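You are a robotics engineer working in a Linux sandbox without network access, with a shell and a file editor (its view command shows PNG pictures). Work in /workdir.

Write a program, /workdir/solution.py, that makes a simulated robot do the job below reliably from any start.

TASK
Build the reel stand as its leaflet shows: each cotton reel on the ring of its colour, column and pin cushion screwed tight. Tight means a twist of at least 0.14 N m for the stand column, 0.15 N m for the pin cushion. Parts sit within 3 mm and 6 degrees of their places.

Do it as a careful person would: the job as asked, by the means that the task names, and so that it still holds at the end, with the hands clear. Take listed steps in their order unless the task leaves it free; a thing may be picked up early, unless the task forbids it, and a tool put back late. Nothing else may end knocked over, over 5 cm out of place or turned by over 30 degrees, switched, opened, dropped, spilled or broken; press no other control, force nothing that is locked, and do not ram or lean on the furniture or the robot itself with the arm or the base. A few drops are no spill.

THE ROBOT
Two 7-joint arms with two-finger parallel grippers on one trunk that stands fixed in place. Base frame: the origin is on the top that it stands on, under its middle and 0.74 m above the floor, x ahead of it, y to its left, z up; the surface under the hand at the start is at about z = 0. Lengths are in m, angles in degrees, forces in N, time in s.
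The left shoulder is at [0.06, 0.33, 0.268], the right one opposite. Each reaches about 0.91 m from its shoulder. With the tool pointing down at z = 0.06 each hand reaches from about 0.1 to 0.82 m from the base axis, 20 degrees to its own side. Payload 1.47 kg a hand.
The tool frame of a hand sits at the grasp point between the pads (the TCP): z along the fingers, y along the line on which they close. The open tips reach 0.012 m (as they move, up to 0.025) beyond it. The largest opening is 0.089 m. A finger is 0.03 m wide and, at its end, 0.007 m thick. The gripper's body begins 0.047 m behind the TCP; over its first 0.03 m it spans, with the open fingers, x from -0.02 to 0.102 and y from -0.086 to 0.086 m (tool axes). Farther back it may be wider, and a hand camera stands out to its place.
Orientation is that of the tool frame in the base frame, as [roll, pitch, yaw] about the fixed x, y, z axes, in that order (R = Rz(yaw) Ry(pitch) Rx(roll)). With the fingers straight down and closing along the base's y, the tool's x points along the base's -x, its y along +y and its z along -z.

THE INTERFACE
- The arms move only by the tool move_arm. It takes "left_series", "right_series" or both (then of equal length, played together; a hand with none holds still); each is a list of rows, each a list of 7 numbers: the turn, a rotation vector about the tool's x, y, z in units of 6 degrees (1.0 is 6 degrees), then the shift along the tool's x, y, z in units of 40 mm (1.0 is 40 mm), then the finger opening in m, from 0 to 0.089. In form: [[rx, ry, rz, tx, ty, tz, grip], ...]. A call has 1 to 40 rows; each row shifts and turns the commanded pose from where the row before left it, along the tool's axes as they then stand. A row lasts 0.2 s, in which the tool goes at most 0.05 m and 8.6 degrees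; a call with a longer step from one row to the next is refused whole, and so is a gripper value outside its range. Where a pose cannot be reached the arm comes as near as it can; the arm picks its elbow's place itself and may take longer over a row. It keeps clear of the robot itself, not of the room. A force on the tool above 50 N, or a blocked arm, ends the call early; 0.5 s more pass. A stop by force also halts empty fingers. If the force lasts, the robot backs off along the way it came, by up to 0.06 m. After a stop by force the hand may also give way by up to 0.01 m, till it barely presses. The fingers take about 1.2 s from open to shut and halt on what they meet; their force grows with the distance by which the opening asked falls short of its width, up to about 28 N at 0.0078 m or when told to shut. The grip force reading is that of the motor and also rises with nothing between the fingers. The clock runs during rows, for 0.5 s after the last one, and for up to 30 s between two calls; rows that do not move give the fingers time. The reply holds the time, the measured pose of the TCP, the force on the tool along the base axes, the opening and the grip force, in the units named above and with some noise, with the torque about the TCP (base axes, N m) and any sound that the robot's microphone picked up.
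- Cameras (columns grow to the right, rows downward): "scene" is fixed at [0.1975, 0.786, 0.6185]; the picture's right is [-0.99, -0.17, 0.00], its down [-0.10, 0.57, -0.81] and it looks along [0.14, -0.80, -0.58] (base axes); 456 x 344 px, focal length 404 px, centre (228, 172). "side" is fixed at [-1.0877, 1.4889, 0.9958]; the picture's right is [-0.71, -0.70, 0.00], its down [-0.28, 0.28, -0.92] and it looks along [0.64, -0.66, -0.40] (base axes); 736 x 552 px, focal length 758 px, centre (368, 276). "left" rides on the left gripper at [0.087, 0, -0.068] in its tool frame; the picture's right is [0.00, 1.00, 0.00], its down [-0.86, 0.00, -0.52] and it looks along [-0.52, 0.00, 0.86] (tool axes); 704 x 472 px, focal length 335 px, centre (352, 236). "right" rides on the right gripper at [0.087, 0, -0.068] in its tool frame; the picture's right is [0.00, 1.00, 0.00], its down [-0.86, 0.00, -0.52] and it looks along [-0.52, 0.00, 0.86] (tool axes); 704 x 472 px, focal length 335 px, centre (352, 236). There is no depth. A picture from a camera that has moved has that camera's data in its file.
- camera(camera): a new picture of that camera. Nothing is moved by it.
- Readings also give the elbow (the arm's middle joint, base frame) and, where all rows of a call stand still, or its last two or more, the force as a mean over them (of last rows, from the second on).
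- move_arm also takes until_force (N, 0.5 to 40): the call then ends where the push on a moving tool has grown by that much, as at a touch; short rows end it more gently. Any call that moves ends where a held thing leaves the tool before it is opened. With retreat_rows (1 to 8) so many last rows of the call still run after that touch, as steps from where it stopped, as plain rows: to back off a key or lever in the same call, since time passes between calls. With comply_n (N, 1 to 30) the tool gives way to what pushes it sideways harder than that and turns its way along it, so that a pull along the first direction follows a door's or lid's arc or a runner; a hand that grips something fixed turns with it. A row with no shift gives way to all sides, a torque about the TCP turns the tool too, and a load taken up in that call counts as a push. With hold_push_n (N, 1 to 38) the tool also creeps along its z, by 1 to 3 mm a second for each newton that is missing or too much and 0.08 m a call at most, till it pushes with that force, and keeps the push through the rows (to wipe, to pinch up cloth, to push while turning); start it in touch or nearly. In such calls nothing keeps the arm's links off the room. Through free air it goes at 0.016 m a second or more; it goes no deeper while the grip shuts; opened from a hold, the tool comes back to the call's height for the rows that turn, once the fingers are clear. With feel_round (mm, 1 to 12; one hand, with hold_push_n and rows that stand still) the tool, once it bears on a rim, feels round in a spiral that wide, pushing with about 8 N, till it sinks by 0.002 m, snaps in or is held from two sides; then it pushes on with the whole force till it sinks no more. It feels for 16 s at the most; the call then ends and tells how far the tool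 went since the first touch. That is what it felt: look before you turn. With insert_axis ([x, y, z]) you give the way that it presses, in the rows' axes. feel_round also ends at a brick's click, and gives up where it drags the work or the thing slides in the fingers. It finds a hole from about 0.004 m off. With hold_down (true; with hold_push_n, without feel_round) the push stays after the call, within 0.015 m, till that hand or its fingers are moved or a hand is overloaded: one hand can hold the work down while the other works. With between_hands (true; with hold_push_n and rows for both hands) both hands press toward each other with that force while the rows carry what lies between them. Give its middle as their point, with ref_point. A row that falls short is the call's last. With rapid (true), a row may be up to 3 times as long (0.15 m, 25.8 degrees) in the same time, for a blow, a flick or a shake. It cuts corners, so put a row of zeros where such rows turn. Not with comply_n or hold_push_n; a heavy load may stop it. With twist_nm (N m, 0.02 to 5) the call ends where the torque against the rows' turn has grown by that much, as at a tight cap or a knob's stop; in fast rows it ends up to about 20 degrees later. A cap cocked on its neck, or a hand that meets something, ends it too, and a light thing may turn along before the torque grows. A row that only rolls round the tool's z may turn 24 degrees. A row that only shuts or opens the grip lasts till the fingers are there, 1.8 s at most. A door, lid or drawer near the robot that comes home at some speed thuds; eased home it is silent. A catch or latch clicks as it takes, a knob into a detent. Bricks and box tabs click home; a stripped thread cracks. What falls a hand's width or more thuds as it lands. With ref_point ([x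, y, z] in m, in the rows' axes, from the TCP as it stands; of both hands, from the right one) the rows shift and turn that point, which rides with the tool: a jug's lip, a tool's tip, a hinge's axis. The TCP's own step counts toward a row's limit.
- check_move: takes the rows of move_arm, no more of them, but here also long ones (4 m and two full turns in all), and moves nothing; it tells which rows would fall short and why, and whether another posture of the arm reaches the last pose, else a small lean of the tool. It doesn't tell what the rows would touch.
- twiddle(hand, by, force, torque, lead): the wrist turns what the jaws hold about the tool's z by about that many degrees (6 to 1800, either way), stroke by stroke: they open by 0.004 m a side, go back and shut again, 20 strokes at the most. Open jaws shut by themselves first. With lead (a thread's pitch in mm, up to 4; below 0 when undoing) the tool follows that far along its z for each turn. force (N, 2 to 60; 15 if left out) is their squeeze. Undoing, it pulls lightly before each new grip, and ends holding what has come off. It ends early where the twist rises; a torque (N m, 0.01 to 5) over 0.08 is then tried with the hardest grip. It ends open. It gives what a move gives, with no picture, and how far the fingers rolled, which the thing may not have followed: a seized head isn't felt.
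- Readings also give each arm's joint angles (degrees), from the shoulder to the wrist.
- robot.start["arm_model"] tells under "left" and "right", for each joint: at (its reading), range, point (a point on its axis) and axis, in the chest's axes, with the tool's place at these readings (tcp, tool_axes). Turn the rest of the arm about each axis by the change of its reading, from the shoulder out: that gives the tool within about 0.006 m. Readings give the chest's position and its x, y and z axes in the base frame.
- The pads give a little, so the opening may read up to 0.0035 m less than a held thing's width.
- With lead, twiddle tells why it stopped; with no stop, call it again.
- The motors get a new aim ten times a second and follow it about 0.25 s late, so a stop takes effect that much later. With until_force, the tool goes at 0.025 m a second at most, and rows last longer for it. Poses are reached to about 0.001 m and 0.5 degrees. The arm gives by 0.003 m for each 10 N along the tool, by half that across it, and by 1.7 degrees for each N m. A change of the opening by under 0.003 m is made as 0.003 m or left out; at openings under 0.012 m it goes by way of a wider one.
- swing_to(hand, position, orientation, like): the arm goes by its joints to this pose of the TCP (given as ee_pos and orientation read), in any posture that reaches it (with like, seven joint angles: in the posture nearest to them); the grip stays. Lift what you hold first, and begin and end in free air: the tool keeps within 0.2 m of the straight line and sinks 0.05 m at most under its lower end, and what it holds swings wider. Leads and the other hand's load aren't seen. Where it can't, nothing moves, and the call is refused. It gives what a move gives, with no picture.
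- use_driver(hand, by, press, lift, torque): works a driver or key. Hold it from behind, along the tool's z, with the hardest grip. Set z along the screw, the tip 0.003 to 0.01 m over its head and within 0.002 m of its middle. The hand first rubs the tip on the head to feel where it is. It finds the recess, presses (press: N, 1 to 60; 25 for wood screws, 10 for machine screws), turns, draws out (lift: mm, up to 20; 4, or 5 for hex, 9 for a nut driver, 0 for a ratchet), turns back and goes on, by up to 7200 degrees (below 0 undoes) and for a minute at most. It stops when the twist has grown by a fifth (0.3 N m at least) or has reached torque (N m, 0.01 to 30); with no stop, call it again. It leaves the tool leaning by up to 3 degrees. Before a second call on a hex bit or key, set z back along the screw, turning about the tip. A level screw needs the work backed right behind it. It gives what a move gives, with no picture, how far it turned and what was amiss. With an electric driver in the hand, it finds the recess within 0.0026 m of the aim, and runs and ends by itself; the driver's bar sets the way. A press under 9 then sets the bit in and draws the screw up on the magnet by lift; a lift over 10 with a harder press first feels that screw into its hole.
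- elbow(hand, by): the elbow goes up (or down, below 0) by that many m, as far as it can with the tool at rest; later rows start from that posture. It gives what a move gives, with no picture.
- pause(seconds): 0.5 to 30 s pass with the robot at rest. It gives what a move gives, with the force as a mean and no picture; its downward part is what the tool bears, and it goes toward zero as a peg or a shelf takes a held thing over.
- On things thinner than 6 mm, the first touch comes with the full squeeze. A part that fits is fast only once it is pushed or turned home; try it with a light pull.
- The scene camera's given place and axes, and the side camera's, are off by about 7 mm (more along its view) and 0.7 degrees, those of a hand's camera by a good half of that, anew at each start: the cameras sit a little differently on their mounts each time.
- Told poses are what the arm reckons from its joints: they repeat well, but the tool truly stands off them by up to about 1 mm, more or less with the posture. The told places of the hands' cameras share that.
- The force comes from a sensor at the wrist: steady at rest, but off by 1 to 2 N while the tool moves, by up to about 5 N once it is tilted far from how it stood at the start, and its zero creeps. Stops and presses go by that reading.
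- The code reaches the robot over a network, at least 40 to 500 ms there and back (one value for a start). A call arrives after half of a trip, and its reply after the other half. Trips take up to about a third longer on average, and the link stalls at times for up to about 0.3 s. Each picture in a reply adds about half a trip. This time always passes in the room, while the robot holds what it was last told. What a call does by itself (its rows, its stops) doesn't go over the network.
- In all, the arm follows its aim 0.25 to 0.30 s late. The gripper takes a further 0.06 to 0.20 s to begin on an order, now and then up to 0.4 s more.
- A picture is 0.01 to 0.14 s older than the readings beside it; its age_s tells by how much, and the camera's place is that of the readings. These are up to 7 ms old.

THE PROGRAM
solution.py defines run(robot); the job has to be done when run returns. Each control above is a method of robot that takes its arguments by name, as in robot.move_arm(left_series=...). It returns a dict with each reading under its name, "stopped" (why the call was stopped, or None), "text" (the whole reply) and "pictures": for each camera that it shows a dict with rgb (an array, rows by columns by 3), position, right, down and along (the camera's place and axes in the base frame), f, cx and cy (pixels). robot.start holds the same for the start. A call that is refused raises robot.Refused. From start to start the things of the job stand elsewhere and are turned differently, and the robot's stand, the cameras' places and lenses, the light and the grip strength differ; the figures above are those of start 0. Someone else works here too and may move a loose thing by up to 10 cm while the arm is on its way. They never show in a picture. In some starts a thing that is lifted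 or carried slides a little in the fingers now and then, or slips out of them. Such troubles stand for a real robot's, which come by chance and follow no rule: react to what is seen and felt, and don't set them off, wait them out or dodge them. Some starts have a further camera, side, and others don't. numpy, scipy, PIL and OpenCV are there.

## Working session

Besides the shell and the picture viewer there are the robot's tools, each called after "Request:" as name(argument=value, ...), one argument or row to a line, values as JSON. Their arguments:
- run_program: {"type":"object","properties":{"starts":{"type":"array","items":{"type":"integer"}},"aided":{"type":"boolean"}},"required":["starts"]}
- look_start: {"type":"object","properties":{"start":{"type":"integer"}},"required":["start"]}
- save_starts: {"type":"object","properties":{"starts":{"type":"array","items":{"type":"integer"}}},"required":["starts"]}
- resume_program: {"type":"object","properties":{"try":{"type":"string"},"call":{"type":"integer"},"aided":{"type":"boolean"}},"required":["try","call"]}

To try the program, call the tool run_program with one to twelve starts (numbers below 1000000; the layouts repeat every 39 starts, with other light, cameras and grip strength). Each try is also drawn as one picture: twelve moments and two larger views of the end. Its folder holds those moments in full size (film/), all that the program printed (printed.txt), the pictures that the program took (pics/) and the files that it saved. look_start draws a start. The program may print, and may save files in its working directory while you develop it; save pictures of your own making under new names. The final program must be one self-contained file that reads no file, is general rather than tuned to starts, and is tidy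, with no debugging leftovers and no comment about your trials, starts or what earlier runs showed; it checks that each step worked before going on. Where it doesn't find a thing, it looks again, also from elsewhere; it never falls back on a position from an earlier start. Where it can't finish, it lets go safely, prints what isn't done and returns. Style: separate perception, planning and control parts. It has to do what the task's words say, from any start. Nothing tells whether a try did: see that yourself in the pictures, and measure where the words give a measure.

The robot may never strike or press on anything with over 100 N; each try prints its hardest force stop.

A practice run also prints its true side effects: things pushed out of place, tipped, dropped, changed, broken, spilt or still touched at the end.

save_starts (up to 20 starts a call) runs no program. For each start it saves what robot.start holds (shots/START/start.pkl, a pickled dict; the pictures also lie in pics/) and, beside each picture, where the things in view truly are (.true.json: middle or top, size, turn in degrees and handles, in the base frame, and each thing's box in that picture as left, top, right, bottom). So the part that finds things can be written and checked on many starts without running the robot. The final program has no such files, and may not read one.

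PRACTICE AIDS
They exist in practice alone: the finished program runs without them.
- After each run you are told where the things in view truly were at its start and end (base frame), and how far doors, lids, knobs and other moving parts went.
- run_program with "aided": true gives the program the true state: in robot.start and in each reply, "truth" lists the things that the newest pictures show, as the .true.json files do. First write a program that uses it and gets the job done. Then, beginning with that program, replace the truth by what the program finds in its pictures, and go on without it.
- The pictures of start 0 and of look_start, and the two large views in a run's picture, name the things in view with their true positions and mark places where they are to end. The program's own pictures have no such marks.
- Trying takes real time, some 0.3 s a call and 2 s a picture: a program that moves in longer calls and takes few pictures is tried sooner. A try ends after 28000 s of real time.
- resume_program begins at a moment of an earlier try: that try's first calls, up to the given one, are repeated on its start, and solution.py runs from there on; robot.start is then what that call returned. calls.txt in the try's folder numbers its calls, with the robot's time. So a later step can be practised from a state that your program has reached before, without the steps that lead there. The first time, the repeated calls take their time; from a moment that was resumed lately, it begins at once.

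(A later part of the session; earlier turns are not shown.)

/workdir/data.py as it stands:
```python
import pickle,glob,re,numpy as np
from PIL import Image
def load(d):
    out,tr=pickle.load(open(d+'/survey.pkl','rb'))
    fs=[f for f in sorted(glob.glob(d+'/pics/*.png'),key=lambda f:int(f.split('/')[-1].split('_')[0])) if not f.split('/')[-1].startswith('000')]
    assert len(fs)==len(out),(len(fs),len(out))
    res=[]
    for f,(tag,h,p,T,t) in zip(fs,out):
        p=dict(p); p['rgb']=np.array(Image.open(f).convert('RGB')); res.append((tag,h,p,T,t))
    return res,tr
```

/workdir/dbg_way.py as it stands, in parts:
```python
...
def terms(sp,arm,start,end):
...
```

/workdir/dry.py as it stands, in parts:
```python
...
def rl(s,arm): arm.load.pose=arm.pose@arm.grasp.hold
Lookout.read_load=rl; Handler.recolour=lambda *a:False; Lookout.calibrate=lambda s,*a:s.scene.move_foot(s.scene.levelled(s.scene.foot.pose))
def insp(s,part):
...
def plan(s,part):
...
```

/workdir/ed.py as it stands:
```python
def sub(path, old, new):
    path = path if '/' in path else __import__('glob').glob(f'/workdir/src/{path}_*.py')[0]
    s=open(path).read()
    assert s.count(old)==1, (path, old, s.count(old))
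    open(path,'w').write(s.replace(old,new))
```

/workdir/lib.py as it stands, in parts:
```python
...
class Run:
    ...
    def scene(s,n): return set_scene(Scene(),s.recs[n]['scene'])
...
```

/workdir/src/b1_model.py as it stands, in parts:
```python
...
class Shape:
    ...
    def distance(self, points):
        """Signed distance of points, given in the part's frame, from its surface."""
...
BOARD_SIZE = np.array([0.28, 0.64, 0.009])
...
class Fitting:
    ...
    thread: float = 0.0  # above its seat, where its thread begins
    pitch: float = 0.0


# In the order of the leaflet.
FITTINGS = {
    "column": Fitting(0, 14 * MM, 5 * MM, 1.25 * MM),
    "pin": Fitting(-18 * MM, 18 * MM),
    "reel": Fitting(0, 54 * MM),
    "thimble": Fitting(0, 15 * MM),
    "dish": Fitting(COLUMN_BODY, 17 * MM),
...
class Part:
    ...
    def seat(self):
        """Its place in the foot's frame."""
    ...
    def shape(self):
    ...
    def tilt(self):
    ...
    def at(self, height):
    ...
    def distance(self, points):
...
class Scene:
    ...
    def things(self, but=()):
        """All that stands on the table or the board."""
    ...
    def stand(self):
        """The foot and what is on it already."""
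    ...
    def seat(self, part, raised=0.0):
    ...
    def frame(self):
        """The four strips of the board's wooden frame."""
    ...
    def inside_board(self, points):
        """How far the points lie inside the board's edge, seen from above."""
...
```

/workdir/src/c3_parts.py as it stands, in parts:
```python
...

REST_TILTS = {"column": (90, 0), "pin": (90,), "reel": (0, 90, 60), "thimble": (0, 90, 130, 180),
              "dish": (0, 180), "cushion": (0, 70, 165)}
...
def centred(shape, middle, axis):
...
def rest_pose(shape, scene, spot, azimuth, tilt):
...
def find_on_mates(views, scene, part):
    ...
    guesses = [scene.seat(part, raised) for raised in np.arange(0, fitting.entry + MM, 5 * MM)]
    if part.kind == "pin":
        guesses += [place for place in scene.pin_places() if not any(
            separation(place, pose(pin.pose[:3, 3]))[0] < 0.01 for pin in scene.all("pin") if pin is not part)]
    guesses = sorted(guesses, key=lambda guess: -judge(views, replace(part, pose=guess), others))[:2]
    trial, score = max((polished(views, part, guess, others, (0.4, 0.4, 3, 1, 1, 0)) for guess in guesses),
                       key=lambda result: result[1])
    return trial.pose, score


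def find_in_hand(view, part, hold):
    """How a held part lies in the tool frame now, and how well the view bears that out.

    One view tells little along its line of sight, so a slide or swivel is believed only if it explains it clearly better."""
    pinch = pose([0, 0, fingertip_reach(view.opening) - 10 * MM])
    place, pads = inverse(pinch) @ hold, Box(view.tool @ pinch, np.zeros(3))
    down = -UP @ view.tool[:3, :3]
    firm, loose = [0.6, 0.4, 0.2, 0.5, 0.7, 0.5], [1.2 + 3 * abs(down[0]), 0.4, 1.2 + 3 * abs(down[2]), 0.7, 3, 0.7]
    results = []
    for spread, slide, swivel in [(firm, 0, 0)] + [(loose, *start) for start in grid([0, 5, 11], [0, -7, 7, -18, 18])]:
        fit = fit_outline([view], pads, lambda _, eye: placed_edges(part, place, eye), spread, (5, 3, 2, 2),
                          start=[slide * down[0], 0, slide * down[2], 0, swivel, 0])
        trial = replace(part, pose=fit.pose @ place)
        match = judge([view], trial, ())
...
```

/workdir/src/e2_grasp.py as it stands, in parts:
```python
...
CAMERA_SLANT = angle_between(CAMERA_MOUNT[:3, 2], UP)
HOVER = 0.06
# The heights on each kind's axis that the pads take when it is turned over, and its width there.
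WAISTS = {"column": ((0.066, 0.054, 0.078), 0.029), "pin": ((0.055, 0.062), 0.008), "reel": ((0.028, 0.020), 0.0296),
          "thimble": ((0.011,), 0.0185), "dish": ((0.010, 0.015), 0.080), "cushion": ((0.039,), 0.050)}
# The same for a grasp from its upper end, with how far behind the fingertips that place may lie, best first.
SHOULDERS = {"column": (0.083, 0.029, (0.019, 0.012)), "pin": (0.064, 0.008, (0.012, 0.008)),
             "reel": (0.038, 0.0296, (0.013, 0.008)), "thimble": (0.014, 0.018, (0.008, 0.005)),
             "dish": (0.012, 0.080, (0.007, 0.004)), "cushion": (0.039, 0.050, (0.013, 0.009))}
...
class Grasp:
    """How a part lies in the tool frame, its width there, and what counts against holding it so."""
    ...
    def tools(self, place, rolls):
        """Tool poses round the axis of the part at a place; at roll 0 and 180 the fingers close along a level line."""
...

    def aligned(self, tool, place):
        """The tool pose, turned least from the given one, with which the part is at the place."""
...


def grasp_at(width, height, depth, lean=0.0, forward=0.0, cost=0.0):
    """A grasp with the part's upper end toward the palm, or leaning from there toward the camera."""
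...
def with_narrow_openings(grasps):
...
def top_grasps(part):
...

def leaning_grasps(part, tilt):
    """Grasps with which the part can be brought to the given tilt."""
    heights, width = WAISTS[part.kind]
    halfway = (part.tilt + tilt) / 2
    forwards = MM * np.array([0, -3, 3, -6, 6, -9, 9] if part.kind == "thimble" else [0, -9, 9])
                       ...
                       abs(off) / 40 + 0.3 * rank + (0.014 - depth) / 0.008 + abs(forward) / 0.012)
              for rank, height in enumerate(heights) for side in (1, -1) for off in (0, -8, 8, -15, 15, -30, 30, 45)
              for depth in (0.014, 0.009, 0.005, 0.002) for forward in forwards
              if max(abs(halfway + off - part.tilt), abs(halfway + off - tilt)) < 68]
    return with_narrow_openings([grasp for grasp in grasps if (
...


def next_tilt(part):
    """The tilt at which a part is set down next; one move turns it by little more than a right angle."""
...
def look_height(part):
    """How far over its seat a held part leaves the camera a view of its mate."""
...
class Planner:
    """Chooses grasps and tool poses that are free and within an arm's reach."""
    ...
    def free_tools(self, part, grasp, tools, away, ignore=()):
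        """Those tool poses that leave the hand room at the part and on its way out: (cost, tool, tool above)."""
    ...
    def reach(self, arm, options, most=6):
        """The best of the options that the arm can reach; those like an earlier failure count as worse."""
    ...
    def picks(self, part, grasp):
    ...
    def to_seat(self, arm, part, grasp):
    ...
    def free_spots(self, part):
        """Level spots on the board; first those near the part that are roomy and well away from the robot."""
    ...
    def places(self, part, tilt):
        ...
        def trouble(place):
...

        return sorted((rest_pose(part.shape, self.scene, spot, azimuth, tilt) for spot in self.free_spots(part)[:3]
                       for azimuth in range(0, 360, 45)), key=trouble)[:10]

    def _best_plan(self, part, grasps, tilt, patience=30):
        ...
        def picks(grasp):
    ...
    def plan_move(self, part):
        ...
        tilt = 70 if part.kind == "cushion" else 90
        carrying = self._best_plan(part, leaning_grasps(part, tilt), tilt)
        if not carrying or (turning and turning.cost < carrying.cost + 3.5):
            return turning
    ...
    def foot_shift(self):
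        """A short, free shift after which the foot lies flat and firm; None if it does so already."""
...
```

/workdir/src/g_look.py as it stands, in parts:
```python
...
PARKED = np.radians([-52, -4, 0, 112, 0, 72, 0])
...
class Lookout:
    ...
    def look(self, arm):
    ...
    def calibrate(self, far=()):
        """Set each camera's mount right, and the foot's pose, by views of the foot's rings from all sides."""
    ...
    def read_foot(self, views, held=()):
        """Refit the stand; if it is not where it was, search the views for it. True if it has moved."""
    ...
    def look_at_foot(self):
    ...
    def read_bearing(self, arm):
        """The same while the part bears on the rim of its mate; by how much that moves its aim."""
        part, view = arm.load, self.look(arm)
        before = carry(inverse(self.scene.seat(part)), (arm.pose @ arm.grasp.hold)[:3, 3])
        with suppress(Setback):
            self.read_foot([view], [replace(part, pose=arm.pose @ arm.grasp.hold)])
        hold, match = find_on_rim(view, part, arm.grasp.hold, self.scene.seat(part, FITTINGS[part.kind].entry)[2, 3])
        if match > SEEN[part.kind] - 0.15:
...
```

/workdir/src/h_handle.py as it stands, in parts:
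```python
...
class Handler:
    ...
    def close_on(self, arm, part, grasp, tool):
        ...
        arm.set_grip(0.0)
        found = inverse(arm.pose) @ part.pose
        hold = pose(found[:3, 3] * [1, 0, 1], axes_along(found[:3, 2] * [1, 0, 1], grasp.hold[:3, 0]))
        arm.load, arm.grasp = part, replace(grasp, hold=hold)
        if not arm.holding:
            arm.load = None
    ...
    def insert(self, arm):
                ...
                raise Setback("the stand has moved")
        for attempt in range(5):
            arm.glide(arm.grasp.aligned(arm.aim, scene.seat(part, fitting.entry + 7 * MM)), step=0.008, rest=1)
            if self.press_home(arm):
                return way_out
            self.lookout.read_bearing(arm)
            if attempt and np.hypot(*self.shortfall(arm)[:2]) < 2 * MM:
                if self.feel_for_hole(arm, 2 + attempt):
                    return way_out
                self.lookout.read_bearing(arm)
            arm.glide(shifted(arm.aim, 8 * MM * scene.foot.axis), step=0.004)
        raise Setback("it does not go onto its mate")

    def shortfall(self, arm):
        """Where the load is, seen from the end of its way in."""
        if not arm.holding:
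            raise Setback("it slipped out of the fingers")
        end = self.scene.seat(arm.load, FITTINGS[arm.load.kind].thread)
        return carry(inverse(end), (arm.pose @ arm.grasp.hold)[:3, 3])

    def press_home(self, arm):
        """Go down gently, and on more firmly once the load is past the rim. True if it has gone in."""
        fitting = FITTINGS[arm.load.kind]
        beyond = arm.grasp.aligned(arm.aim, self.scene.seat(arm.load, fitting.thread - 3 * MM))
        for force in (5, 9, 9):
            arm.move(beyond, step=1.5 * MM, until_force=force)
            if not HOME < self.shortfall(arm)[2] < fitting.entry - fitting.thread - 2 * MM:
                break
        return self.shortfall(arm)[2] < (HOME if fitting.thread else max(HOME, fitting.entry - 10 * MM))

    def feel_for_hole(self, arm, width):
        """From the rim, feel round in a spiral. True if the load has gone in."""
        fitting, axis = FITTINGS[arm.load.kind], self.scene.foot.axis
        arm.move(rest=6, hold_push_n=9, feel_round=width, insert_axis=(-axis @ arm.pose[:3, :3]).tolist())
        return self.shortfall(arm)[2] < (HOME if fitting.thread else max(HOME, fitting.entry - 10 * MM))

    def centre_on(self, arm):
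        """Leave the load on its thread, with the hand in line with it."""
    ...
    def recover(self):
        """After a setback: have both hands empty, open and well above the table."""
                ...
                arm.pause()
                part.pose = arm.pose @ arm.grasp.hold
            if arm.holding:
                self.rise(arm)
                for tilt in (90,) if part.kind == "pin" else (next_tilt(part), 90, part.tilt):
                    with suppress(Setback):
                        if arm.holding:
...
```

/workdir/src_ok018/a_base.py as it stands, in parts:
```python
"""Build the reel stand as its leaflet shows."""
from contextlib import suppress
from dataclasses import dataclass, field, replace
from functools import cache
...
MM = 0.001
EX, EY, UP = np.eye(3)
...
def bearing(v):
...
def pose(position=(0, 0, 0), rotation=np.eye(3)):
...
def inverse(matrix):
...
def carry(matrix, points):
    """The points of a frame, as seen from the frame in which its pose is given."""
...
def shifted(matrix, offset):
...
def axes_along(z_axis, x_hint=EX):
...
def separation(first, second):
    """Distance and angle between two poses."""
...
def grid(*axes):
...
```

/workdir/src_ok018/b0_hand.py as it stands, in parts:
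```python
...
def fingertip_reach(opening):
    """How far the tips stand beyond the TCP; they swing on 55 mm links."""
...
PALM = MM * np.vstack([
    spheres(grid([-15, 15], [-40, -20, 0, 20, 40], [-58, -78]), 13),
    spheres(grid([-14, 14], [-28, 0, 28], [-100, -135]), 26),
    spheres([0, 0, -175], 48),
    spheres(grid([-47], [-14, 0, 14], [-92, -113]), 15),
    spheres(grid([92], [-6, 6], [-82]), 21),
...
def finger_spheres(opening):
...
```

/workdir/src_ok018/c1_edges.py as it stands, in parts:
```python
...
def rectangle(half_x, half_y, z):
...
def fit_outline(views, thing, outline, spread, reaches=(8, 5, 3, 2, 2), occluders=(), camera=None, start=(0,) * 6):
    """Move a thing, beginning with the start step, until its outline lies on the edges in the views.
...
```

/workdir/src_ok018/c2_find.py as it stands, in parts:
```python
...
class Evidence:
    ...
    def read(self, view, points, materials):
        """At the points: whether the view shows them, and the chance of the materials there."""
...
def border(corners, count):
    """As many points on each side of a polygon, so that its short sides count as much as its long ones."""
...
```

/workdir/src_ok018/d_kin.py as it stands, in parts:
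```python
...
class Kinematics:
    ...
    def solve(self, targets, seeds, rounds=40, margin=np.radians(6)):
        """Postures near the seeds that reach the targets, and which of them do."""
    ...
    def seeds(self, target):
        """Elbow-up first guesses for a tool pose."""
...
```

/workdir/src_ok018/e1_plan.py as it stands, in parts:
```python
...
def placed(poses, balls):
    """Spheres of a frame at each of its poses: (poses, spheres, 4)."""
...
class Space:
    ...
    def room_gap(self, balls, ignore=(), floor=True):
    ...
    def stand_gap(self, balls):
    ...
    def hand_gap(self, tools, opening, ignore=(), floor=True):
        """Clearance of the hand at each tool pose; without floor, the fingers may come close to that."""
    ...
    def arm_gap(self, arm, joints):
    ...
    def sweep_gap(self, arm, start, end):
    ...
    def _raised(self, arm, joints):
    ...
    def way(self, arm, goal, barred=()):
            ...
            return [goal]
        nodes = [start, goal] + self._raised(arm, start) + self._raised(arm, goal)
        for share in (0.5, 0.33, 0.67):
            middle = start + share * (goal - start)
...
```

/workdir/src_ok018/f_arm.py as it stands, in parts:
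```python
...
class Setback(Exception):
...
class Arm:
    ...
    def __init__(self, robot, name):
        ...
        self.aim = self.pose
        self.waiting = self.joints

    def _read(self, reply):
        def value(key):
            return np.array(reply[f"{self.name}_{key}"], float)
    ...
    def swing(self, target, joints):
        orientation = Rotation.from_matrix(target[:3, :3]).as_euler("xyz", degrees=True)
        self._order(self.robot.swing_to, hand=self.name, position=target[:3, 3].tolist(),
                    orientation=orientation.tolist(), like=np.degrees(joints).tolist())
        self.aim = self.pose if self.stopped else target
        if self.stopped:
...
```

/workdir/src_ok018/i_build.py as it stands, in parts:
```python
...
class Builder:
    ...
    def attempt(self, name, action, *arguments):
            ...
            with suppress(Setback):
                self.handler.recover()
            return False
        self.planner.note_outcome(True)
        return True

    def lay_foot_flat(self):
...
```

```bash
cd /workdir; export OMP_NUM_THREADS=1 OPENBLAS_NUM_THREADS=1; python3 - <<'E'
from ed import sub
s=open('src/h_handle.py').read()
a=s.index('        for attempt in range(5):'); b=s.index('    def centre_on(')
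s=s[:a]+'''        for attempt in range(5):
            arm.glide(arm.grasp.aligned(arm.aim, scene.seat(part, fitting.entry + 12 * MM)), step=0.008, rest=1)
            self.press_home(arm)
            if not self.gone_in(arm):
                self.lookout.read_bearing(arm)
                if attempt and np.hypot(*self.shortfall(arm)[:2]) < 2 * MM:
                    inward = -scene.foot.axis @ arm.pose[:3, :3]
                    arm.move(rest=6, hold_push_n=9, feel_round=2 + attempt, insert_axis=inward.tolist())
                    if not self.gone_in(arm):
                        self.lookout.read_bearing(arm)
            if self.gone_in(arm):
                return way_out
            arm.glide(shifted(arm.aim, 8 * MM * UP), step=0.004)
        raise Setback("it does not go onto its mate")

    def shortfall(self, arm):
        """Where the load is, seen from the end of its way in."""
        if not arm.holding:
            raise Setback("it slipped out of the fingers")
        end = self.scene.seat(arm.load, FITTINGS[arm.load.kind].thread)
        return carry(inverse(end), (arm.pose @ arm.grasp.hold)[:3, 3])

    def gone_in(self, arm):
        return self.shortfall(arm)[2] < max(2.5 * MM, FITTINGS[arm.load.kind].way_in - 7 * MM)

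    def press_home(self, arm):
        """Go down gently until the load bears on something, and on more firmly if it is past the rim by then."""
        fitting = FITTINGS[arm.load.kind]
        beyond = arm.grasp.aligned(arm.aim, self.scene.seat(arm.load, fitting.thread - 3 * MM))
        for force in (5, 9, 9):
            if arm.move(beyond, step=1.5 * MM, until_force=force) \\
                    or not 2 * MM < self.shortfall(arm)[2] < fitting.way_in - 2 * MM:
                return

'''+s[b:]
open('src/h_handle.py','w').write(s)
sub('b1','''    pitch: float = 0.0
''','''    pitch: float = 0.0

    @property
    def way_in(self):
        """How far it can be pushed on from where it meets its mate."""
        return self.entry - self.thread
''')
sub('g','''        """The same while the part bears on the rim of its mate; by how much that moves its aim."""
        part, view = arm.load, self.look(arm)
        before = carry(inverse(self.scene.seat(part)), (arm.pose @ arm.grasp.hold)[:3, 3])
        with suppress(Setback):
            self.read_foot([view], [replace(part, pose=arm.pose @ arm.grasp.hold)])
''','''        """The same while the part bears on the rim of its mate, and where that is."""
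        part, view = arm.load, self.look(arm)
        part.pose = arm.pose @ arm.grasp.hold
        with suppress(Setback):
            self.read_foot([view], [part])
''')
sub('g','''        part.pose = arm.pose @ arm.grasp.hold
        return float(np.linalg.norm((carry(inverse(self.scene.seat(part)), part.at(0)) - before)[:2]))
''','''        part.pose = arm.pose @ arm.grasp.hold
''')
sub('i','''                self.handler.recover()
                self.lookout.look_at_foot()
            self.lookout.calibrate()
''','''                self.handler.recover()
                with suppress(Setback):
                    self.lookout.look_at_foot()
            self.lookout.calibrate()
''')
# backtracking
sub('f','''        self.waiting = self.joints

    def _read''','''        self.waiting = self.joints
        self.trail = deque(maxlen=6)

    def _read''')
sub('f','''        orientation = Rotation.from_matrix(target[:3, :3]).as_euler("xyz", degrees=True)
        self._order(self.robot.swing_to, hand=self.name, position=target[:3, 3].tolist(),
                    orientation=orientation.tolist(), like=np.degrees(joints).tolist())
''','''        start, orientation = self.joints, Rotation.from_matrix(target[:3, :3]).as_euler("xyz", degrees=True)
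        self._order(self.robot.swing_to, hand=self.name, position=target[:3, 3].tolist(),
                    orientation=orientation.tolist(), like=np.degrees(joints).tolist())
        self.trail.append(start)
''')
sub('a','''from contextlib import suppress
''','''from collections import deque
from contextlib import suppress
''')
sub('e1','''        nodes = [start, goal] + self._raised(arm, start) + self._raised(arm, goal)
''','''        nodes = [start, goal] + self._raised(arm, start) + self._raised(arm, goal) + list(arm.trail)
''')
E
cat > t_w24.py <<'E'
from t_way import *
b,R=setup('018_start24',77); arm=b.lookout.arms[R.recs[77]['hand']]; sp=b.lookout.space
print(arm.name,np.degrees(arm.joints).round(),arm.pose[:3,3],[ (R.recs[n]['hand'],np.degrees(R.recs[n]['joints']).round()) for n in (75,76)])
print('gaps',sp.hand_gap(arm.pose,arm.opening),sp.arm_gap(arm,arm.joints[None]))
print(sp.way(arm,PARKED))
arm.trail.append(R.recs[76]['joints'])
print(sp.way(arm,PARKED), sp.sweep_gap(arm,arm.joints,R.recs[76]['joints']),sp.sweep_gap(arm,R.recs[76]['joints'],arm.joints))
E
python3 t_w24.py
```

```text
right [ 60.  32.  50. 110. -32.  52.  66.] [-0.0751  0.1909  0.0977] [('right', array([ 45.,  -2.,   4., 122.,   1.,  62.,  63.])), ('right', array([ 68.,  26.,  40., 112., -23.,  50., 121.]))]
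gaps [0.0231] [0.0183]
NOWAY right None from [-0.0751  0.1909  0.0977] [ 60.  32.  50. 110. -32.  52.  66.] to [ 0.3423 -0.6904  0.2851] [-52.  -4.   0. 112.   0.  72.   0.]
    direct span 1.96 gaps [-0.036, -0.028, -0.035] at [np.float64(0.56), np.float64(0.06), np.float64(0.12)] stray 0.403 sink 0.000
    down span 0.38 gaps [0.272, 0.348, 0.26] at [np.float64(1.0), np.float64(1.0), np.float64(0.5)] stray 0.005 sink 0.000Traceback (most recent call last):
  File "/workdir/t_w24.py", line 5, in <module>
    print(sp.way(arm,PARKED))
          ~~~~~~^^^^^^^^^^^^
  File "<string>", line 16, in way
UnboundLocalError: cannot access local variable 'r' where it is not associated with a value
```

```bash
cd /workdir; cat dbg_way.py; grep -n "trail" src/*.py
```

```text
from dry import *
_way=Space.way
def terms(sp,arm,start,end):
    span=np.abs(end-start).max(); share=np.linspace(0,1,int(span/0.06)+3); joints=start+share[:,None]*(end-start)
    tools=arm.kinematics.tools(joints)
    balls=placed(tools,np.vstack([finger_spheres(arm.opening),PALM]+([arm.load_spheres()] if arm.load else [])))
    g=[sp.room_gap(balls,[arm.load]),sp.stand_gap(balls),sp.arm_gap(arm,joints)+15*MM]
    margin=np.minimum(25*MM,0.06*span*np.minimum(share,1-share))
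    line=tools[0,:3,3]+share[:,None]*(tools[-1,:3,3]-tools[0,:3,3])
    return 'span %.2f gaps %s at %s stray %.3f sink %.3f'%(span,[round(float((x-margin).min()),3) for x in g],[round(share[(x-margin).argmin()],2) for x in g],np.linalg.norm(tools[:,:3,3]-line,axis=1).max(),min(tools[0,2,3],tools[-1,2,3])-tools[:,2,3].min())
def way(s,arm,goal,barred=()):
    w=_way(s,arm,goal,barred)
    if w is None:
        print('NOWAY',arm.name,arm.load and arm.load.name,'from',arm.pose[:3,3],np.degrees(arm.joints).round(),'to',arm.kinematics.tools(goal)[0][:3,3],np.degrees(goal).round())
        print('    direct',terms(s,arm,arm.joints,goal))
        for r in s._raised(arm,arm.joints)[1:2]: print('    up',terms(s,arm,arm.joints,r))
        for r2 in s._raised(arm,goal)[1:2]: print('    down',terms(s,arm,r2,goal)); print('    across',terms(s,arm,r,r2))
    return w
Space.way=way
src=open('dry.py').read().split("if __name__=='__main__':")[1]
exec('if 1:'+src)
src/e1_plan.py:162:        nodes = [start, goal] + self._raised(arm, start) + self._raised(arm, goal) + list(arm.trail)
src/f_arm.py:26:        self.trail = deque(maxlen=6)
src/f_arm.py:97:        self.trail.append(start)
```

```bash
cd /workdir; export OMP_NUM_THREADS=1 OPENBLAS_NUM_THREADS=1; sed -i '/for r in s._raised/d;/for r2 in s._raised/d' dbg_way.py; cat >> t_w24.py <<'E'
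print(terms(sp,arm,arm.joints,R.recs[76]['joints']))
arm.trail.append(R.recs[75]['joints']); print(sp.way(arm,PARKED) is not None)
arm.joints=R.recs[76]['joints']; print(sp.way(arm,PARKED) is not None)
E
python3 t_w24.py 2>&1 | cut -c1-200; grep -n " p7[678] " runs/018_start24/log.txt | cut -c1-150
```

```text
right [ 60.  32.  50. 110. -32.  52.  66.] [-0.0751  0.1909  0.0977] [('right', array([ 45.,  -2.,   4., 122.,   1.,  62.,  63.])), ('right', array([ 68.,  26.,  40., 112., -23.,  50., 121.]))]
gaps [0.0231] [0.0183]
NOWAY right None from [-0.0751  0.1909  0.0977] [ 60.  32.  50. 110. -32.  52.  66.] to [ 0.3423 -0.6904  0.2851] [-52.  -4.   0. 112.   0.  72.   0.]
    direct span 1.96 gaps [-0.036, -0.028, -0.035] at [np.float64(0.56), np.float64(0.06), np.float64(0.12)] stray 0.403 sink 0.000
None
NOWAY right None from [-0.0751  0.1909  0.0977] [ 60.  32.  50. 110. -32.  52.  66.] to [ 0.3423 -0.6904  0.2851] [-52.  -4.   0. 112.   0.  72.   0.]
    direct span 1.96 gaps [-0.036, -0.028, -0.035] at [np.float64(0.56), np.float64(0.06), np.float64(0.12)] stray 0.403 sink 0.000
None 0.009803771302860958 0.009803771302860958
span 0.95 gaps [0.017, 0.01, 0.016] at [np.float64(0.53), np.float64(0.41), np.float64(0.53)] stray 0.002 sink 0.001
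NOWAY right None from [-0.0751  0.1909  0.0977] [ 60.  32.  50. 110. -32.  52.  66.] to [ 0.3423 -0.6904  0.2851] [-52.  -4.   0. 112.   0.  72.   0.]
    direct span 1.96 gaps [-0.036, -0.028, -0.035] at [np.float64(0.56), np.float64(0.06), np.float64(0.12)] stray 0.403 sink 0.000
False
True
144:  833 c345 p76 foot [75] (299.8,2.4,29.0) yaw 6.1 sup 0.74 n 224 err(-0.2,0.4,-1.0) tilt 0/0 
145:  833 c345 p76 onmate green reel [75] off (0.3,-0.5,1.8) m 0.59 err(0.8,0.7,1.8) tilt 1/0
146:  833 c345 p76 is_home green reel True
147:  844 c352 p78 find blue reel [76, 77] (-212.5,101.6,21.0) m 0.11 err(-402.5,172.6,-10.0) tilt 73/0
148:  844 c352 p78 SWEEP
149:  844 c352 p78 RECOVER Setback('there is no free way for the arm') ['mount', 'locate', 'sweep', 'park', 'travel']
150:  856 c353 p78 SWEEP
151:  856 c353 p78 RECOVER Setback('there is no free way for the arm') ['mount', 'locate', 'sweep', 'park', 'travel']
```

```bash
cd /workdir; export OMP_NUM_THREADS=1 OPENBLAS_NUM_THREADS=1; sed -i 's/deque(maxlen=6)/deque(maxlen=12)/' src/f_arm.py; sed -i 's/Handler.recolour=lambda \*a:False;/import lib; lib.recolour=lambda *a:False;/; s/^def ph(s,arm,f,\*\*k):.*/def ph(s,arm): arm.move(arm.grasp.aligned(arm.aim,s.scene.seat(arm.load,FITTINGS[arm.load.kind].thread)))/' dry.py
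grep -n "PLAN thimble" runs/018_start36/log.txt | head -2 | cut -c1-170; grep -n "PLAN red reel" runs/018_start19/log.txt | head -3 | cut -c1-170;  grep -n "PLAN pin for the red" runs/018_start19/log.txt | head -3 | cut -c1-170
cat > t_p.py <<'E'
from t_way import *
import dry; Planner.plan=dry._plan
def show(pl): return pl and '%s %s cost %.1f (g %.1f pick %.1f) lean %.0f w %.3f'%(pl.tilt,pl.arm.name,pl.cost,pl.grasp.cost,pl.reach.cost,pl.grasp.lean,pl.grasp.width)
def at_plan(d,name,k=0):
    l=[l for l in open(f'runs/{d}/log.txt') if 'PLAN '+name in l][k]; n=int(l.split()[2][1:])
    b,R=setup(d,n); q=R.recs[n-1]
    for a in b.lookout.arms.values():
        a.joints=q['joints'] if a.name==q['hand'] else PARKED; a.pose=a.aim=a.kinematics.tools(a.joints)[0]
    return b,next(p for p in b.scene.parts if p.name==name)
if __name__=='__main__':
    b,p=at_plan(sys.argv[1],sys.argv[2],int(sys.argv[3]) if len(sys.argv)>3 else 0)
    t=time.time(); print(p.middle,p.tilt,bearing(p.axis)-bearing(b.scene.board.pose[:3,0]),b.scene.inside_board(p.middle),show(b.planner.plan(p)),time.time()-t)
E
python3 t_p.py 018_start36 thimble
```

```text
213: 1074 c496 p104 PLAN thimble (492.5,-109.9,9.2) t91 az5 -> (90, 'right', 'cost 2.8 lean 90 open 0.033') dt 3
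218: 1098 c509 p107 PLAN thimble (492.1,-109.9,9.7) t90 az5 -> (90, 'left', 'cost 4.1 lean 98 open 0.033') dt 3
125:  786 c343 p78 PLAN red reel (379.8,-180.4,30.6) t0 az0 -> (0, 'right', 'cost 0.6 lean 0 open 0.044') dt 4
131:  826 c364 p82 PLAN red reel (394.3,-161.9,31.0) t0 az0 -> (0, 'right', 'cost 0.5 lean 0 open 0.044') dt 3
137:  863 c385 p86 PLAN red reel (394.8,-160.1,30.8) t0 az0 -> (0, 'right', 'cost 0.5 lean 0 open 0.044') dt 4
54:  482 c192 p44 PLAN pin for the red ring (383.5,-20.5,49.0) t0 az67 -> (None, 'right', 'cost 6.5 lean 0 open 0.022') dt 3
[ 0.4925 -0.1099  0.0092] 90.56168346250823 7.135661027840966 -0.014540759099268386 90 right cost 4.5 (g 1.6 pick 2.4) lean 90 w 0.018 2.7895917892456055
```

```bash
cd /workdir; export OMP_NUM_THREADS=1 OPENBLAS_NUM_THREADS=1; sed -n 211,232p runs/018_start36/log.txt | cut -c1-190; python3 t_crop.py 018_start36 "[102,103,104,105,106,107]" "[0.4925,-0.11,0.009]" 70 300 3
```

```text
 1054 c486 p102 is_home purple reel True
 1074 c496 p104 find thimble [102, 103] (492.5,-109.9,9.2) m 0.65 err(0.5,0.1,-0.8) tilt 91/90
 1074 c496 p104 PLAN thimble (492.5,-109.9,9.2) t91 az5 -> (90, 'right', 'cost 2.8 lean 90 open 0.033') dt 3
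 1081 c499 p105 confirmed thimble err(0.4,-0.0,-0.7) tilt 91/90 m 0.62
 1087 c501 p105   reply right ['until_force'] (492.8,-110.4,33.7) op 0.0328 F [-0.4  0.4  2.1] stopped in row 15 (right hand): TOUCH
 1087 c501 p105 RECOVER Setback('the fingers met something on their way down') ['mount', 'take', 'close_on', 'go_round']
 1098 c509 p107 find thimble [105, 106] (492.1,-109.9,9.7) m 0.63 err(0.1,0.1,-0.3) tilt 90/90
 1098 c509 p107 PLAN thimble (492.1,-109.9,9.7) t90 az5 -> (90, 'left', 'cost 4.1 lean 98 open 0.033') dt 3
 1112 c515 p108 confirmed thimble err(0.2,0.1,-0.2) tilt 91/90 m 0.58
 1118 c517 p108   reply left ['until_force'] (490.1,-109.2,35.6) op 0.0320 F [-0.8  0.1  1.9] stopped in row 15 (left hand): TOUCH
 1118 c517 p108 RECOVER Setback('the fingers met something on their way down') ['mount', 'take', 'close_on', 'go_round']
 1144 c529 p110 find thimble [108, 109] (492.5,-110.0,9.4) m 0.67 err(0.5,0.0,-0.6) tilt 90/90
 1144 c529 p110 PLAN thimble (492.5,-110.0,9.4) t90 az5 -> (90, 'right', 'cost 5.3 lean 90 open 0.033') dt 3
 1150 c532 p111 confirmed thimble err(0.5,-0.0,-0.5) tilt 90/90 m 0.62
 1156 c534 p111   reply right ['until_force'] (492.6,-110.0,33.9) op 0.0320 F [-0.4  0.6  1.1] stopped in row 15 (right hand): TOUCH
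 1156 c534 p111 RECOVER Setback('the fingers met something on their way down') ['mount', 'take', 'close_on', 'go_round']
 1168 c542 p113 find thimble [111, 112] (492.3,-109.7,9.6) m 0.64 err(0.3,0.3,-0.4) tilt 90/90
 1168 c542 p113 PLAN thimble (492.3,-109.7,9.6) t90 az5 -> (90, 'left', 'cost 6.6 lean 98 open 0.033') dt 4
 1182 c548 p114 confirmed thimble err(0.5,0.1,-0.7) tilt 91/90 m 0.59
 1188 c550 p114   reply left ['until_force'] (489.9,-109.4,35.4) op 0.0320 F [-0.6  0.2  2. ] stopped in row 15 (left hand): TOUCH
 1188 c550 p114 RECOVER Setback('the fingers met something on their way down') ['mount', 'take', 'close_on', 'go_round']
 1216 c563 p116 find thimble [114, 115] (492.2,-110.2,9.7) m 0.65 err(0.2,-0.2,-0.3) tilt 91/90
```

View /workdir/v.png

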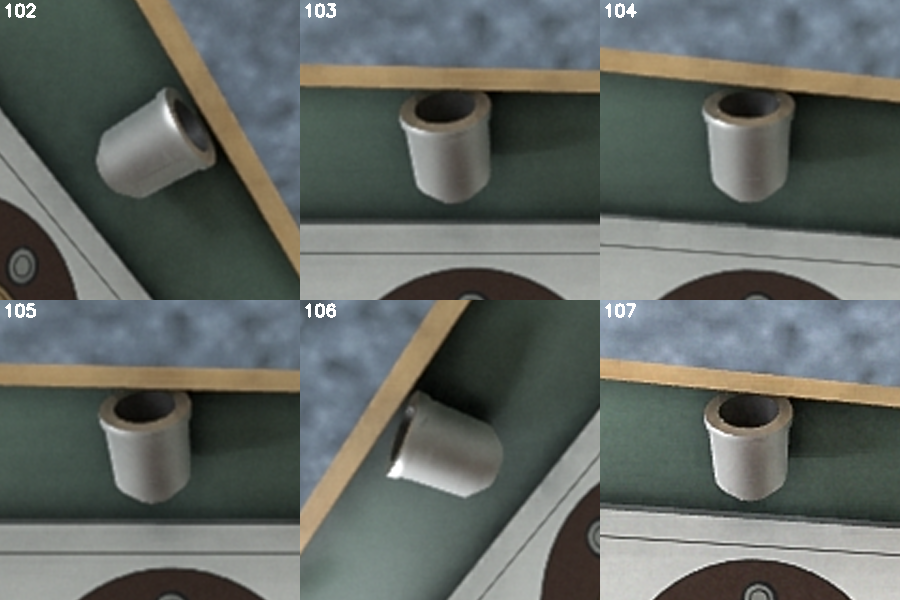

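```bash
cd /workdir; export OMP_NUM_THREADS=1 OPENBLAS_NUM_THREADS=1; python3 - <<'E'
from t_p import *
b,p=at_plan('018_start36','thimble'); pl=b.planner.plan(p); sc=b.scene
T=pl.reach.tool; print(show(pl),'slack',pl.grasp.slack,'hold mid',carry(pl.grasp.hold,p.shape.middle),'tip',fingertip_reach(pl.grasp.width))
for op in (pl.grasp.width,pl.grasp.opening):
    tips=carry(T,grid([-0.015,0.015],[-op/2-0.007,op/2+0.007],[fingertip_reach(op)]))
    print('outside board',-sc.inside_board(tips),'z',tips[:,2],'leaflet',sc.leaflet.distance(tips))
v=Run('018_start36').view(104)
print(fit_outline([v],sc.board,board_edges,[3,3,0,0,0,0.3]).pose[:3,3]-sc.board.pose[:3,3])
E
```

```text
90 right cost 4.5 (g 1.6 pick 2.4) lean 90 w 0.018 slack 0.014 hold mid [0.006 0.    0.02 ] tip 0.024999431815246963
outside board [0.0374 0.0333 0.0076 0.0036] z [0.0041 0.0041 0.0042 0.0042] leaflet [0.0055 0.0084 0.0338 0.0372]
outside board [0.0382 0.0325 0.0085 0.0027] z [0.0046 0.0046 0.0047 0.0047] leaflet [0.0051 0.0092 0.0331 0.0379]
[-0.0003  0.     -0.    ]
```

```bash
cd /workdir; export OMP_NUM_THREADS=1 OPENBLAS_NUM_THREADS=1; cat > t_19.py <<'E'
from t_p import *
b,p=at_plan('018_start19','red reel'); sc=b.scene; P=b.planner; sp=P.space
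print('foot',sc.foot.middle,'seat',sc.seat(p)[:3,3],'shift',P.foot_shift(),sc.inside_board(sc.foot.middle))
g=top_grasps(p)[0]; seat,stand=sc.seat(p),sc.stand()
top=max(o.at(o.shape.height)[2] for o in stand); away=max(look_height(p),top+0.02-seat[2,3])*UP
mates=[o for o in stand if np.linalg.norm((o.pose-seat)[:2,3])<0.02]
for roll in range(0,360,15):
    T=g.tools(seat,[roll]); o=P.free_tools(p,replace(g,slack=0.007),T,away,mates)
    row='roll %d camdir %.0f '%(roll,bearing(T[0,:3,0]))
    if not o:
        f,pa=placed(T,finger_spheres(g.width+0.007)),placed(T,PALM+[0,0,0,2*MM])
        row+='hand: room %.0f %.0f robot %.0f'%(sp.room_gap(f,[p]+mates,False)[0]*1000,sp.room_gap(pa,[p]+mates)[0]*1000,sp.stand_gap(np.hstack([f,pa]))[0]*1000-8)
    else:
        row+='cost %.1f'%o[0][0]
        for a in sp.arms.values():
            q,ok=a.kinematics.solve(T[0],a.kinematics.seeds(T[0])); q2,ok2=a.kinematics.solve(o[0][2],a.kinematics.seeds(o[0][2]))
            row+=' | %s ik %d/%d gap %s/%s'%(a.name,ok.sum(),ok2.sum(),ok.any() and (sp.arm_gap(a,q[ok]).max()*1000).round(),ok2.any() and (sp.arm_gap(a,q2[ok2]).max()*1000).round())
    print(row)
E
python3 t_19.py
```

```text
foot [ 0.2271 -0.1834  0.029 ] seat [ 0.1756 -0.1997  0.035 ] shift None 0.04630164999994646
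roll 0 camdir -90 hand: room -8 -6 robot 33
roll 15 camdir -75 hand: room -14 1 robot 55
roll 30 camdir -60 hand: room -11 -5 robot 53
roll 45 camdir -45 hand: room -2 -5 robot 49
roll 60 camdir -30 cost 2.5 | left ik 9/9 gap -3.0/-9.0 | right ik 0/6 gap False/65.0
roll 75 camdir -15 cost 2.7 | left ik 7/7 gap -3.0/-11.0 | right ik 0/7 gap False/62.0
roll 90 camdir -0 cost 2.2 | left ik 7/6 gap -3.0/-8.0 | right ik 0/9 gap False/62.0
roll 105 camdir 15 cost 2.0 | left ik 6/6 gap -3.0/-8.0 | right ik 0/9 gap False/62.0
roll 120 camdir 30 cost 2.0 | left ik 6/6 gap -3.0/-11.0 | right ik 0/9 gap False/61.0
roll 135 camdir 45 cost 2.7 | left ik 6/6 gap -3.0/-10.0 | right ik 0/9 gap False/61.0
roll 150 camdir 60 cost 1.5 | left ik 6/6 gap -3.0/-11.0 | right ik 0/9 gap False/62.0
roll 165 camdir 75 hand: room 1 -3 robot 49
roll 180 camdir 90 hand: room -8 -6 robot 54
roll 195 camdir 105 hand: room -14 1 robot 55
roll 210 camdir 120 hand: room -11 -5 robot 53
roll 225 camdir 135 hand: room -2 -5 robot 49
roll 240 camdir 150 cost 2.5 | left ik 6/6 gap -3.0/-9.0 | right ik 0/6 gap False/63.0
roll 255 camdir 165 cost 0.7 | left ik 6/6 gap -3.0/-11.0 | right ik 0/9 gap False/59.0
roll 270 camdir 180 cost 0.2 | left ik 6/6 gap -3.0/-9.0 | right ik 0/9 gap False/48.0
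roll 285 camdir -165 cost 0.0 | left ik 6/6 gap -3.0/-32.0 | right ik 0/9 gap False/31.0
roll 300 camdir -150 cost 3.1 | left ik 6/6 gap -3.0/-51.0 | right ik 0/9 gap False/16.0
roll 315 camdir -135 hand: room 14 6 robot -1
roll 330 camdir -120 hand: room 6 4 robot 1
roll 345 camdir -105 hand: room 1 -3 robot 13
```

```bash
cd /workdir; export OMP_NUM_THREADS=1 OPENBLAS_NUM_THREADS=1; python3 - <<'E'
from ed import sub
sub('e2','''    height, width, depths = SHOULDERS[part.kind]
    return with_narrow_openings([grasp_at(width, height, depth, cost=0.5 * rank) for rank, depth in enumerate(depths)])
''','''    """Grasps of a standing part; what need not be screwed may be held aslant, to keep the wrist off the other arm."""
    height, width, depths = SHOULDERS[part.kind]
    leans = (0,) if FITTINGS[part.kind].thread else (0, 12, -12, 25, -25)
    return with_narrow_openings([grasp_at(width, height, depth, lean, cost=0.5 * rank + abs(lean) / 30 + bool(lean))
                                 for rank, depth in enumerate(depths) for lean in leans])
''')
E
python3 t_p.py 018_start19 "red reel"; python3 t_p.py 018_start19 "pin for the red ring"; python3 t_p.py 018_start37 "pin for the blue ring" 3
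cat > t_37.py <<'E'
from t_p import *
b,p=at_plan('018_start37','pin for the blue ring',3); sc=b.scene; P=b.planner; sp=P.space
print('foot',sc.foot.middle,'seat',sc.seat(p)[:3,3],[ (x.name,x.fitted) for x in sc.parts if x.fitted])
for flip in (0,1):
    if flip: p.pose=centred(p.shape,p.middle,-p.axis)
    G=leaning_grasps(p,0); n=0
    for g in G:
        o=P.picks(p,g)
        if o:
            n+=1
            if n<12: print(flip,'g %.1f lean %.0f'%(g.cost,g.lean),carry(inverse(g.hold),[0,0,0.025]).round(3),len(o),[ (r:=P.reach(a,o)) and round(r.cost,1) for a in sp.arms.values()],[ (r:=P.to_seat(a,p,g)) and round(r.cost,1) for a in sp.arms.values()])
    print(len(G),n)
E
python3 t_37.py
```

```text
[ 0.3798 -0.1804  0.0306] 0.0 -4.505482746294172 0.08116934529421133 None right cost 6.8 (g 1.8 pick 2.0) lean 25 w 0.030 6.148480415344238
[ 0.3835 -0.0205  0.049 ] 2.091309789151873e-06 62.62164169637607 0.0649300081579186 None right cost 4.6 (g 1.4 pick 1.6) lean 12 w 0.008 3.388115406036377
[ 0.4169 -0.1023  0.0134] 89.77847819175834 87.94212617117394 0.0495951953770124 90 right cost 3.5 (g 1.5 pick 1.8) lean 90 w 0.008 2.5584914684295654
foot [ 0.2533 -0.0139  0.029 ] seat [0.2698 0.0375 0.017 ] [('pin for the red ring', True), ('pin for the yellow ring', True), ('pin for the green ring', True), ('peg', True), ('column', True)]
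480 0
480 0
```

```bash
cd /workdir; export OMP_NUM_THREADS=1 OPENBLAS_NUM_THREADS=1; python3 - <<'E'
from ed import sub
sub('c3','"pin": (90,), "reel"','"pin": (90, 0), "reel"')
sub('e2','''# The same for a grasp from its upper end''','''# Further such heights, good enough to carry a part as it lies.
OTHER_HEIGHTS = {"column": (0.040, 0.025), "pin": (0.036, 0.017, 0.008), "reel": (0.012,)}
# As WAISTS for a grasp from its upper end''')
sub('e2','''    def aligned(self, tool, place):''','''    def closed(self, found):
        """The grasp once the fingers have centred and squared a part that lay so in the tool frame."""
        by_its_ends = abs(self.hold[1, 2]) > 0.5
        axis = self.hold[:3, 2] if by_its_ends else found[:3, 2] * [1, 0, 1]
        return replace(self, hold=pose([found[0, 3], self.hold[1, 3], found[2, 3]], axes_along(axis, self.hold[:3, 0])))

    def aligned(self, tool, place):''')
sub('h','''        found = inverse(arm.pose) @ part.pose
        hold = pose(found[:3, 3] * [1, 0, 1], axes_along(found[:3, 2] * [1, 0, 1], grasp.hold[:3, 0]))
        arm.load, arm.grasp = part, replace(grasp, hold=hold)
''','''        arm.load, arm.grasp = part, grasp.closed(inverse(arm.pose) @ part.pose)
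''')
sub('h','''                for tilt in (90,) if part.kind == "pin" else (next_tilt(part), 90, part.tilt):
''','''                for tilt in (next_tilt(part), 90, part.tilt):
''')
sub('e2','''def leaning_grasps(part, tilt):
    """Grasps with which the part can be brought to the given tilt."""
    heights, width = WAISTS[part.kind]
''','''def leaning_grasps(part, tilt, other_heights=()):
    """Grasps with which the part can be brought to the given tilt."""
    heights, width = WAISTS[part.kind]
''')
sub('e2','''              for rank, height in enumerate(heights) for side in (1, -1) for off in (0, -8, 8, -15, 15, -30, 30, 45)
              for depth in (0.014, 0.009, 0.005, 0.002) for forward in forwards
''','''              for rank, height in enumerate(heights + other_heights) for side in (1, -1)
              for off in (0, -8, 8, -15, 15, -30, 30, 45) for depth in DEPTHS for forward in forwards
''')
sub('e2','''HOVER = 0.06
''','''HOVER = 0.06
DEPTHS = (0.014, 0.009, 0.005, 0.002)
''')
sub('e2','''def next_tilt(part):''','''def carrying_grasps(part, tilt):
    """Grasps with which a part is moved as it lies: anywhere along its side, or else by its two ends."""
    length, by_its_ends = part.shape.height, []
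    if part.kind in ("pin", "reel", "thimble"):
        for side, depth, forward in grid([1, -1], DEPTHS, MM * np.array([0, -5, 5, -10, 10])):
            hold = pose([forward, -side * length / 2, fingertip_reach(length) - depth], axes_along(side * EY, -UP))
            by_its_ends.append(Grasp(hold, length, 1.5 + (0.014 - depth) / 0.008 + abs(forward) / 0.012))
    grasps = leaning_grasps(part, tilt, OTHER_HEIGHTS.get(part.kind, ())) + with_narrow_openings(by_its_ends)
    return sorted(grasps, key=lambda grasp: grasp.cost)


def next_tilt(part):''')
sub('e2','''        carrying = self._best_plan(part, leaning_grasps(part, tilt), tilt)
''','''        carrying = self._best_plan(part, carrying_grasps(part, tilt), tilt)
''')
sub('e2','''        return sorted((rest_pose(part.shape, self.scene, spot, azimuth, tilt) for spot in self.free_spots(part)[:3]
                       for azimuth in range(0, 360, 45)), key=trouble)[:10]
''','''        if part.kind == "pin":
            ledges = sorted(self.ledges(part), key=lambda place: trouble(place) + separation(place, part.pose)[0] / 0.3)
            return list(islice((place for place in ledges[:12] if self.seating_from(part, place)), 4))
        return sorted((rest_pose(part.shape, self.scene, spot, azimuth, tilt) for spot in self.free_spots(part)[:3]
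                       for azimuth in range(0, 360, 45)), key=trouble)[:10]

    def ledges(self, pin):
        """Free poses across the board's edge: a lying pin can be taken aslant only by an end that stands out."""
        scene = self.scene
        spots = carry(scene.board.pose, border(rectangle(*(BOARD_SIZE[:2] / 2 - 0.011), 0), 9))
        azimuths = np.repeat([-90, 0, 90, 180], 9) + bearing(scene.board.pose[:3, 0])
        places = [rest_pose(pin.shape, scene, spot, azimuth, 90) for spot, azimuth in zip(spots, azimuths)]
        return [place for place in places if min(
            thing.distance(carry(place, grid([0], [0], [0, 0.036, 0.072]))).min() for thing in scene.things(but=[pin])) > 0.025]

    def seating_from(self, pin, place):
        """The plan by which the pin would get to its seat if it lay at the place."""
        actual, pin.pose = pin.pose, place
        plan = self._best_plan(pin, leaning_grasps(pin, 0), None)
        pin.pose = actual
        return plan
''')
E
cat > t_37.py <<'E'
from t_p import *
b,p=at_plan('018_start37','pin for the blue ring',3); sc=b.scene; P=b.planner; sp=P.space
t=time.time(); L=P.places(p,90); print(len(P.ledges(p)),len(L),time.time()-t)
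for pl in L:
    q=P.seating_from(p,pl); g=q.grasp
    print(carry(pl,p.shape.middle),bearing(pl[:3,2]),show(q),carry(g.hold,[0,0,0.055]),carry(g.hold,[0,0,0.062]))
t=time.time(); b.mount(p); print(p.fitted,time.time()-t)
E
python3 t_37.py
```

```text
17 4 4.602370262145996
[ 0.4115 -0.3066  0.013 ] -87.88222053176278 None right cost 3.6 (g 1.5 pick 1.8) lean 60 w 0.008 [0.     0.     0.0198] [-0.0061  0.      0.0163]
[ 0.3857 -0.3076  0.013 ] -87.88222053176278 None right cost 3.6 (g 1.5 pick 1.8) lean 60 w 0.008 [0.     0.     0.0198] [-0.0061  0.      0.0163]
[0.3371 0.3091 0.013 ] 92.11777946823722 None left cost 4.3 (g 1.5 pick 2.1) lean 60 w 0.008 [0.     0.     0.0198] [-0.0061  0.      0.0163]
[0.3113 0.3081 0.013 ] 92.11777946823722 None left cost 4.6 (g 1.5 pick 2.4) lean 60 w 0.008 [0.     0.     0.0198] [-0.0061  0.      0.0163]
True 15.061016321182251
```

```bash
cd /workdir; export OMP_NUM_THREADS=1 OPENBLAS_NUM_THREADS=1; python3 - <<'E'
from lib import *
import os
R=Run('018_start37'); last=None
for n,r in enumerate(R.recs[:80]):
    P=sorted([(t['centre'],t['tilt']) for t in r['truth'] if t['name']=='reel pin' and t['centre'][1]>0.1 and t['centre'][0]>0.35 and t['centre'][2]<0.06],key=lambda x:x[0][1])
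    if P and P!=last and len(P)>1: print(n,P); last=P
for d in sorted(glob.glob('runs/01[4678]_start*')):
    for l in open(d+'/log.txt'):
        if 'confirmed pin' in l:
            m=re.search(r'err(\S+) tilt (\d+)/(\d+) m (\S+)',l)
            if m and m[2]=='0' and (int(m[3])>1 or float(m[4])<0.4): print(d[5:],l.strip()[16:])
E
```

```text
0 [([0.393, 0.127, 0.049], 0), ([0.392, 0.167, 0.049], 0), ([0.39, 0.207, 0.049], 0), ([0.389, 0.247, 0.049], 0), ([0.387, 0.287, 0.049], 0)]
26 [([0.393, 0.127, 0.049], 0), ([0.392, 0.167, 0.049], 0), ([0.39, 0.207, 0.049], 0), ([0.391, 0.245, 0.049], 7), ([0.386, 0.289, 0.049], 6)]
62 [([0.393, 0.127, 0.049], 0), ([0.392, 0.167, 0.049], 0), ([0.39, 0.207, 0.049], 0), ([0.391, 0.245, 0.049], 7), ([0.385, 0.289, 0.049], 7)]
64 [([0.391, 0.167, 0.049], 0), ([0.39, 0.207, 0.049], 0), ([0.391, 0.245, 0.049], 7), ([0.385, 0.289, 0.049], 7)]
68 [([0.39, 0.207, 0.049], 0), ([0.391, 0.245, 0.049], 7), ([0.385, 0.289, 0.049], 7)]
72 [([0.391, 0.245, 0.049], 7), ([0.385, 0.289, 0.049], 7)]
014_start1 firmed pin for the yellow ring err(-0.3,-0.1,-0.0) tilt 0/0 m 0.35
014_start7 firmed pin for the blue ring err(2.0,-0.0,0.0) tilt 0/0 m 0.38
016_start16 firmed pin for the red ring err(-1.4,1.0,0.0) tilt 0/0 m 0.37
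016_start3 firmed pin for the purple ring err(-0.6,4.6,0.0) tilt 0/0 m 0.36
016_start6 firmed pin for the purple ring err(-3.8,-0.6,0.0) tilt 0/0 m 0.24
016_start7 firmed pin for the green ring err(1.6,-0.6,0.0) tilt 0/0 m 0.37
016_start7 firmed pin for the blue ring err(2.3,-0.3,0.0) tilt 0/0 m 0.37
017_start12 firmed pin for the yellow ring err(-0.2,0.1,0.0) tilt 0/0 m 0.31
017_start14 firmed pin for the green ring err(1.3,-1.0,0.0) tilt 0/0 m 0.38
017_start14 firmed pin for the purple ring err(0.2,-0.6,0.0) tilt 0/0 m 0.38
017_start5 firmed pin for the green ring err(-0.1,-0.4,0.0) tilt 0/0 m 0.39
017_start5 firmed pin for the blue ring err(1.2,0.9,0.0) tilt 0/0 m 0.38
018_start19 firmed pin for the green ring err(-0.2,0.5,-0.0) tilt 0/0 m 0.38
018_start28 firmed pin for the yellow ring err(0.1,-0.4,3.6) tilt 0/180 m 0.68
018_start28 nfirmed pin for the purple ring err(0.2,-0.4,2.9) tilt 0/179 m 0.64
018_start30 firmed pin for the green ring err(0.8,-0.6,-0.0) tilt 0/0 m 0.38
018_start31 firmed pin for the yellow ring err(-7.9,-0.4,-0.0) tilt 0/0 m 0.35
018_start37 firmed pin for the blue ring err(-2.7,2.8,0.1) tilt 0/7 m 0.21
018_start37 firmed pin for the purple ring err(1.6,-2.0,0.1) tilt 0/7 m 0.21
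```

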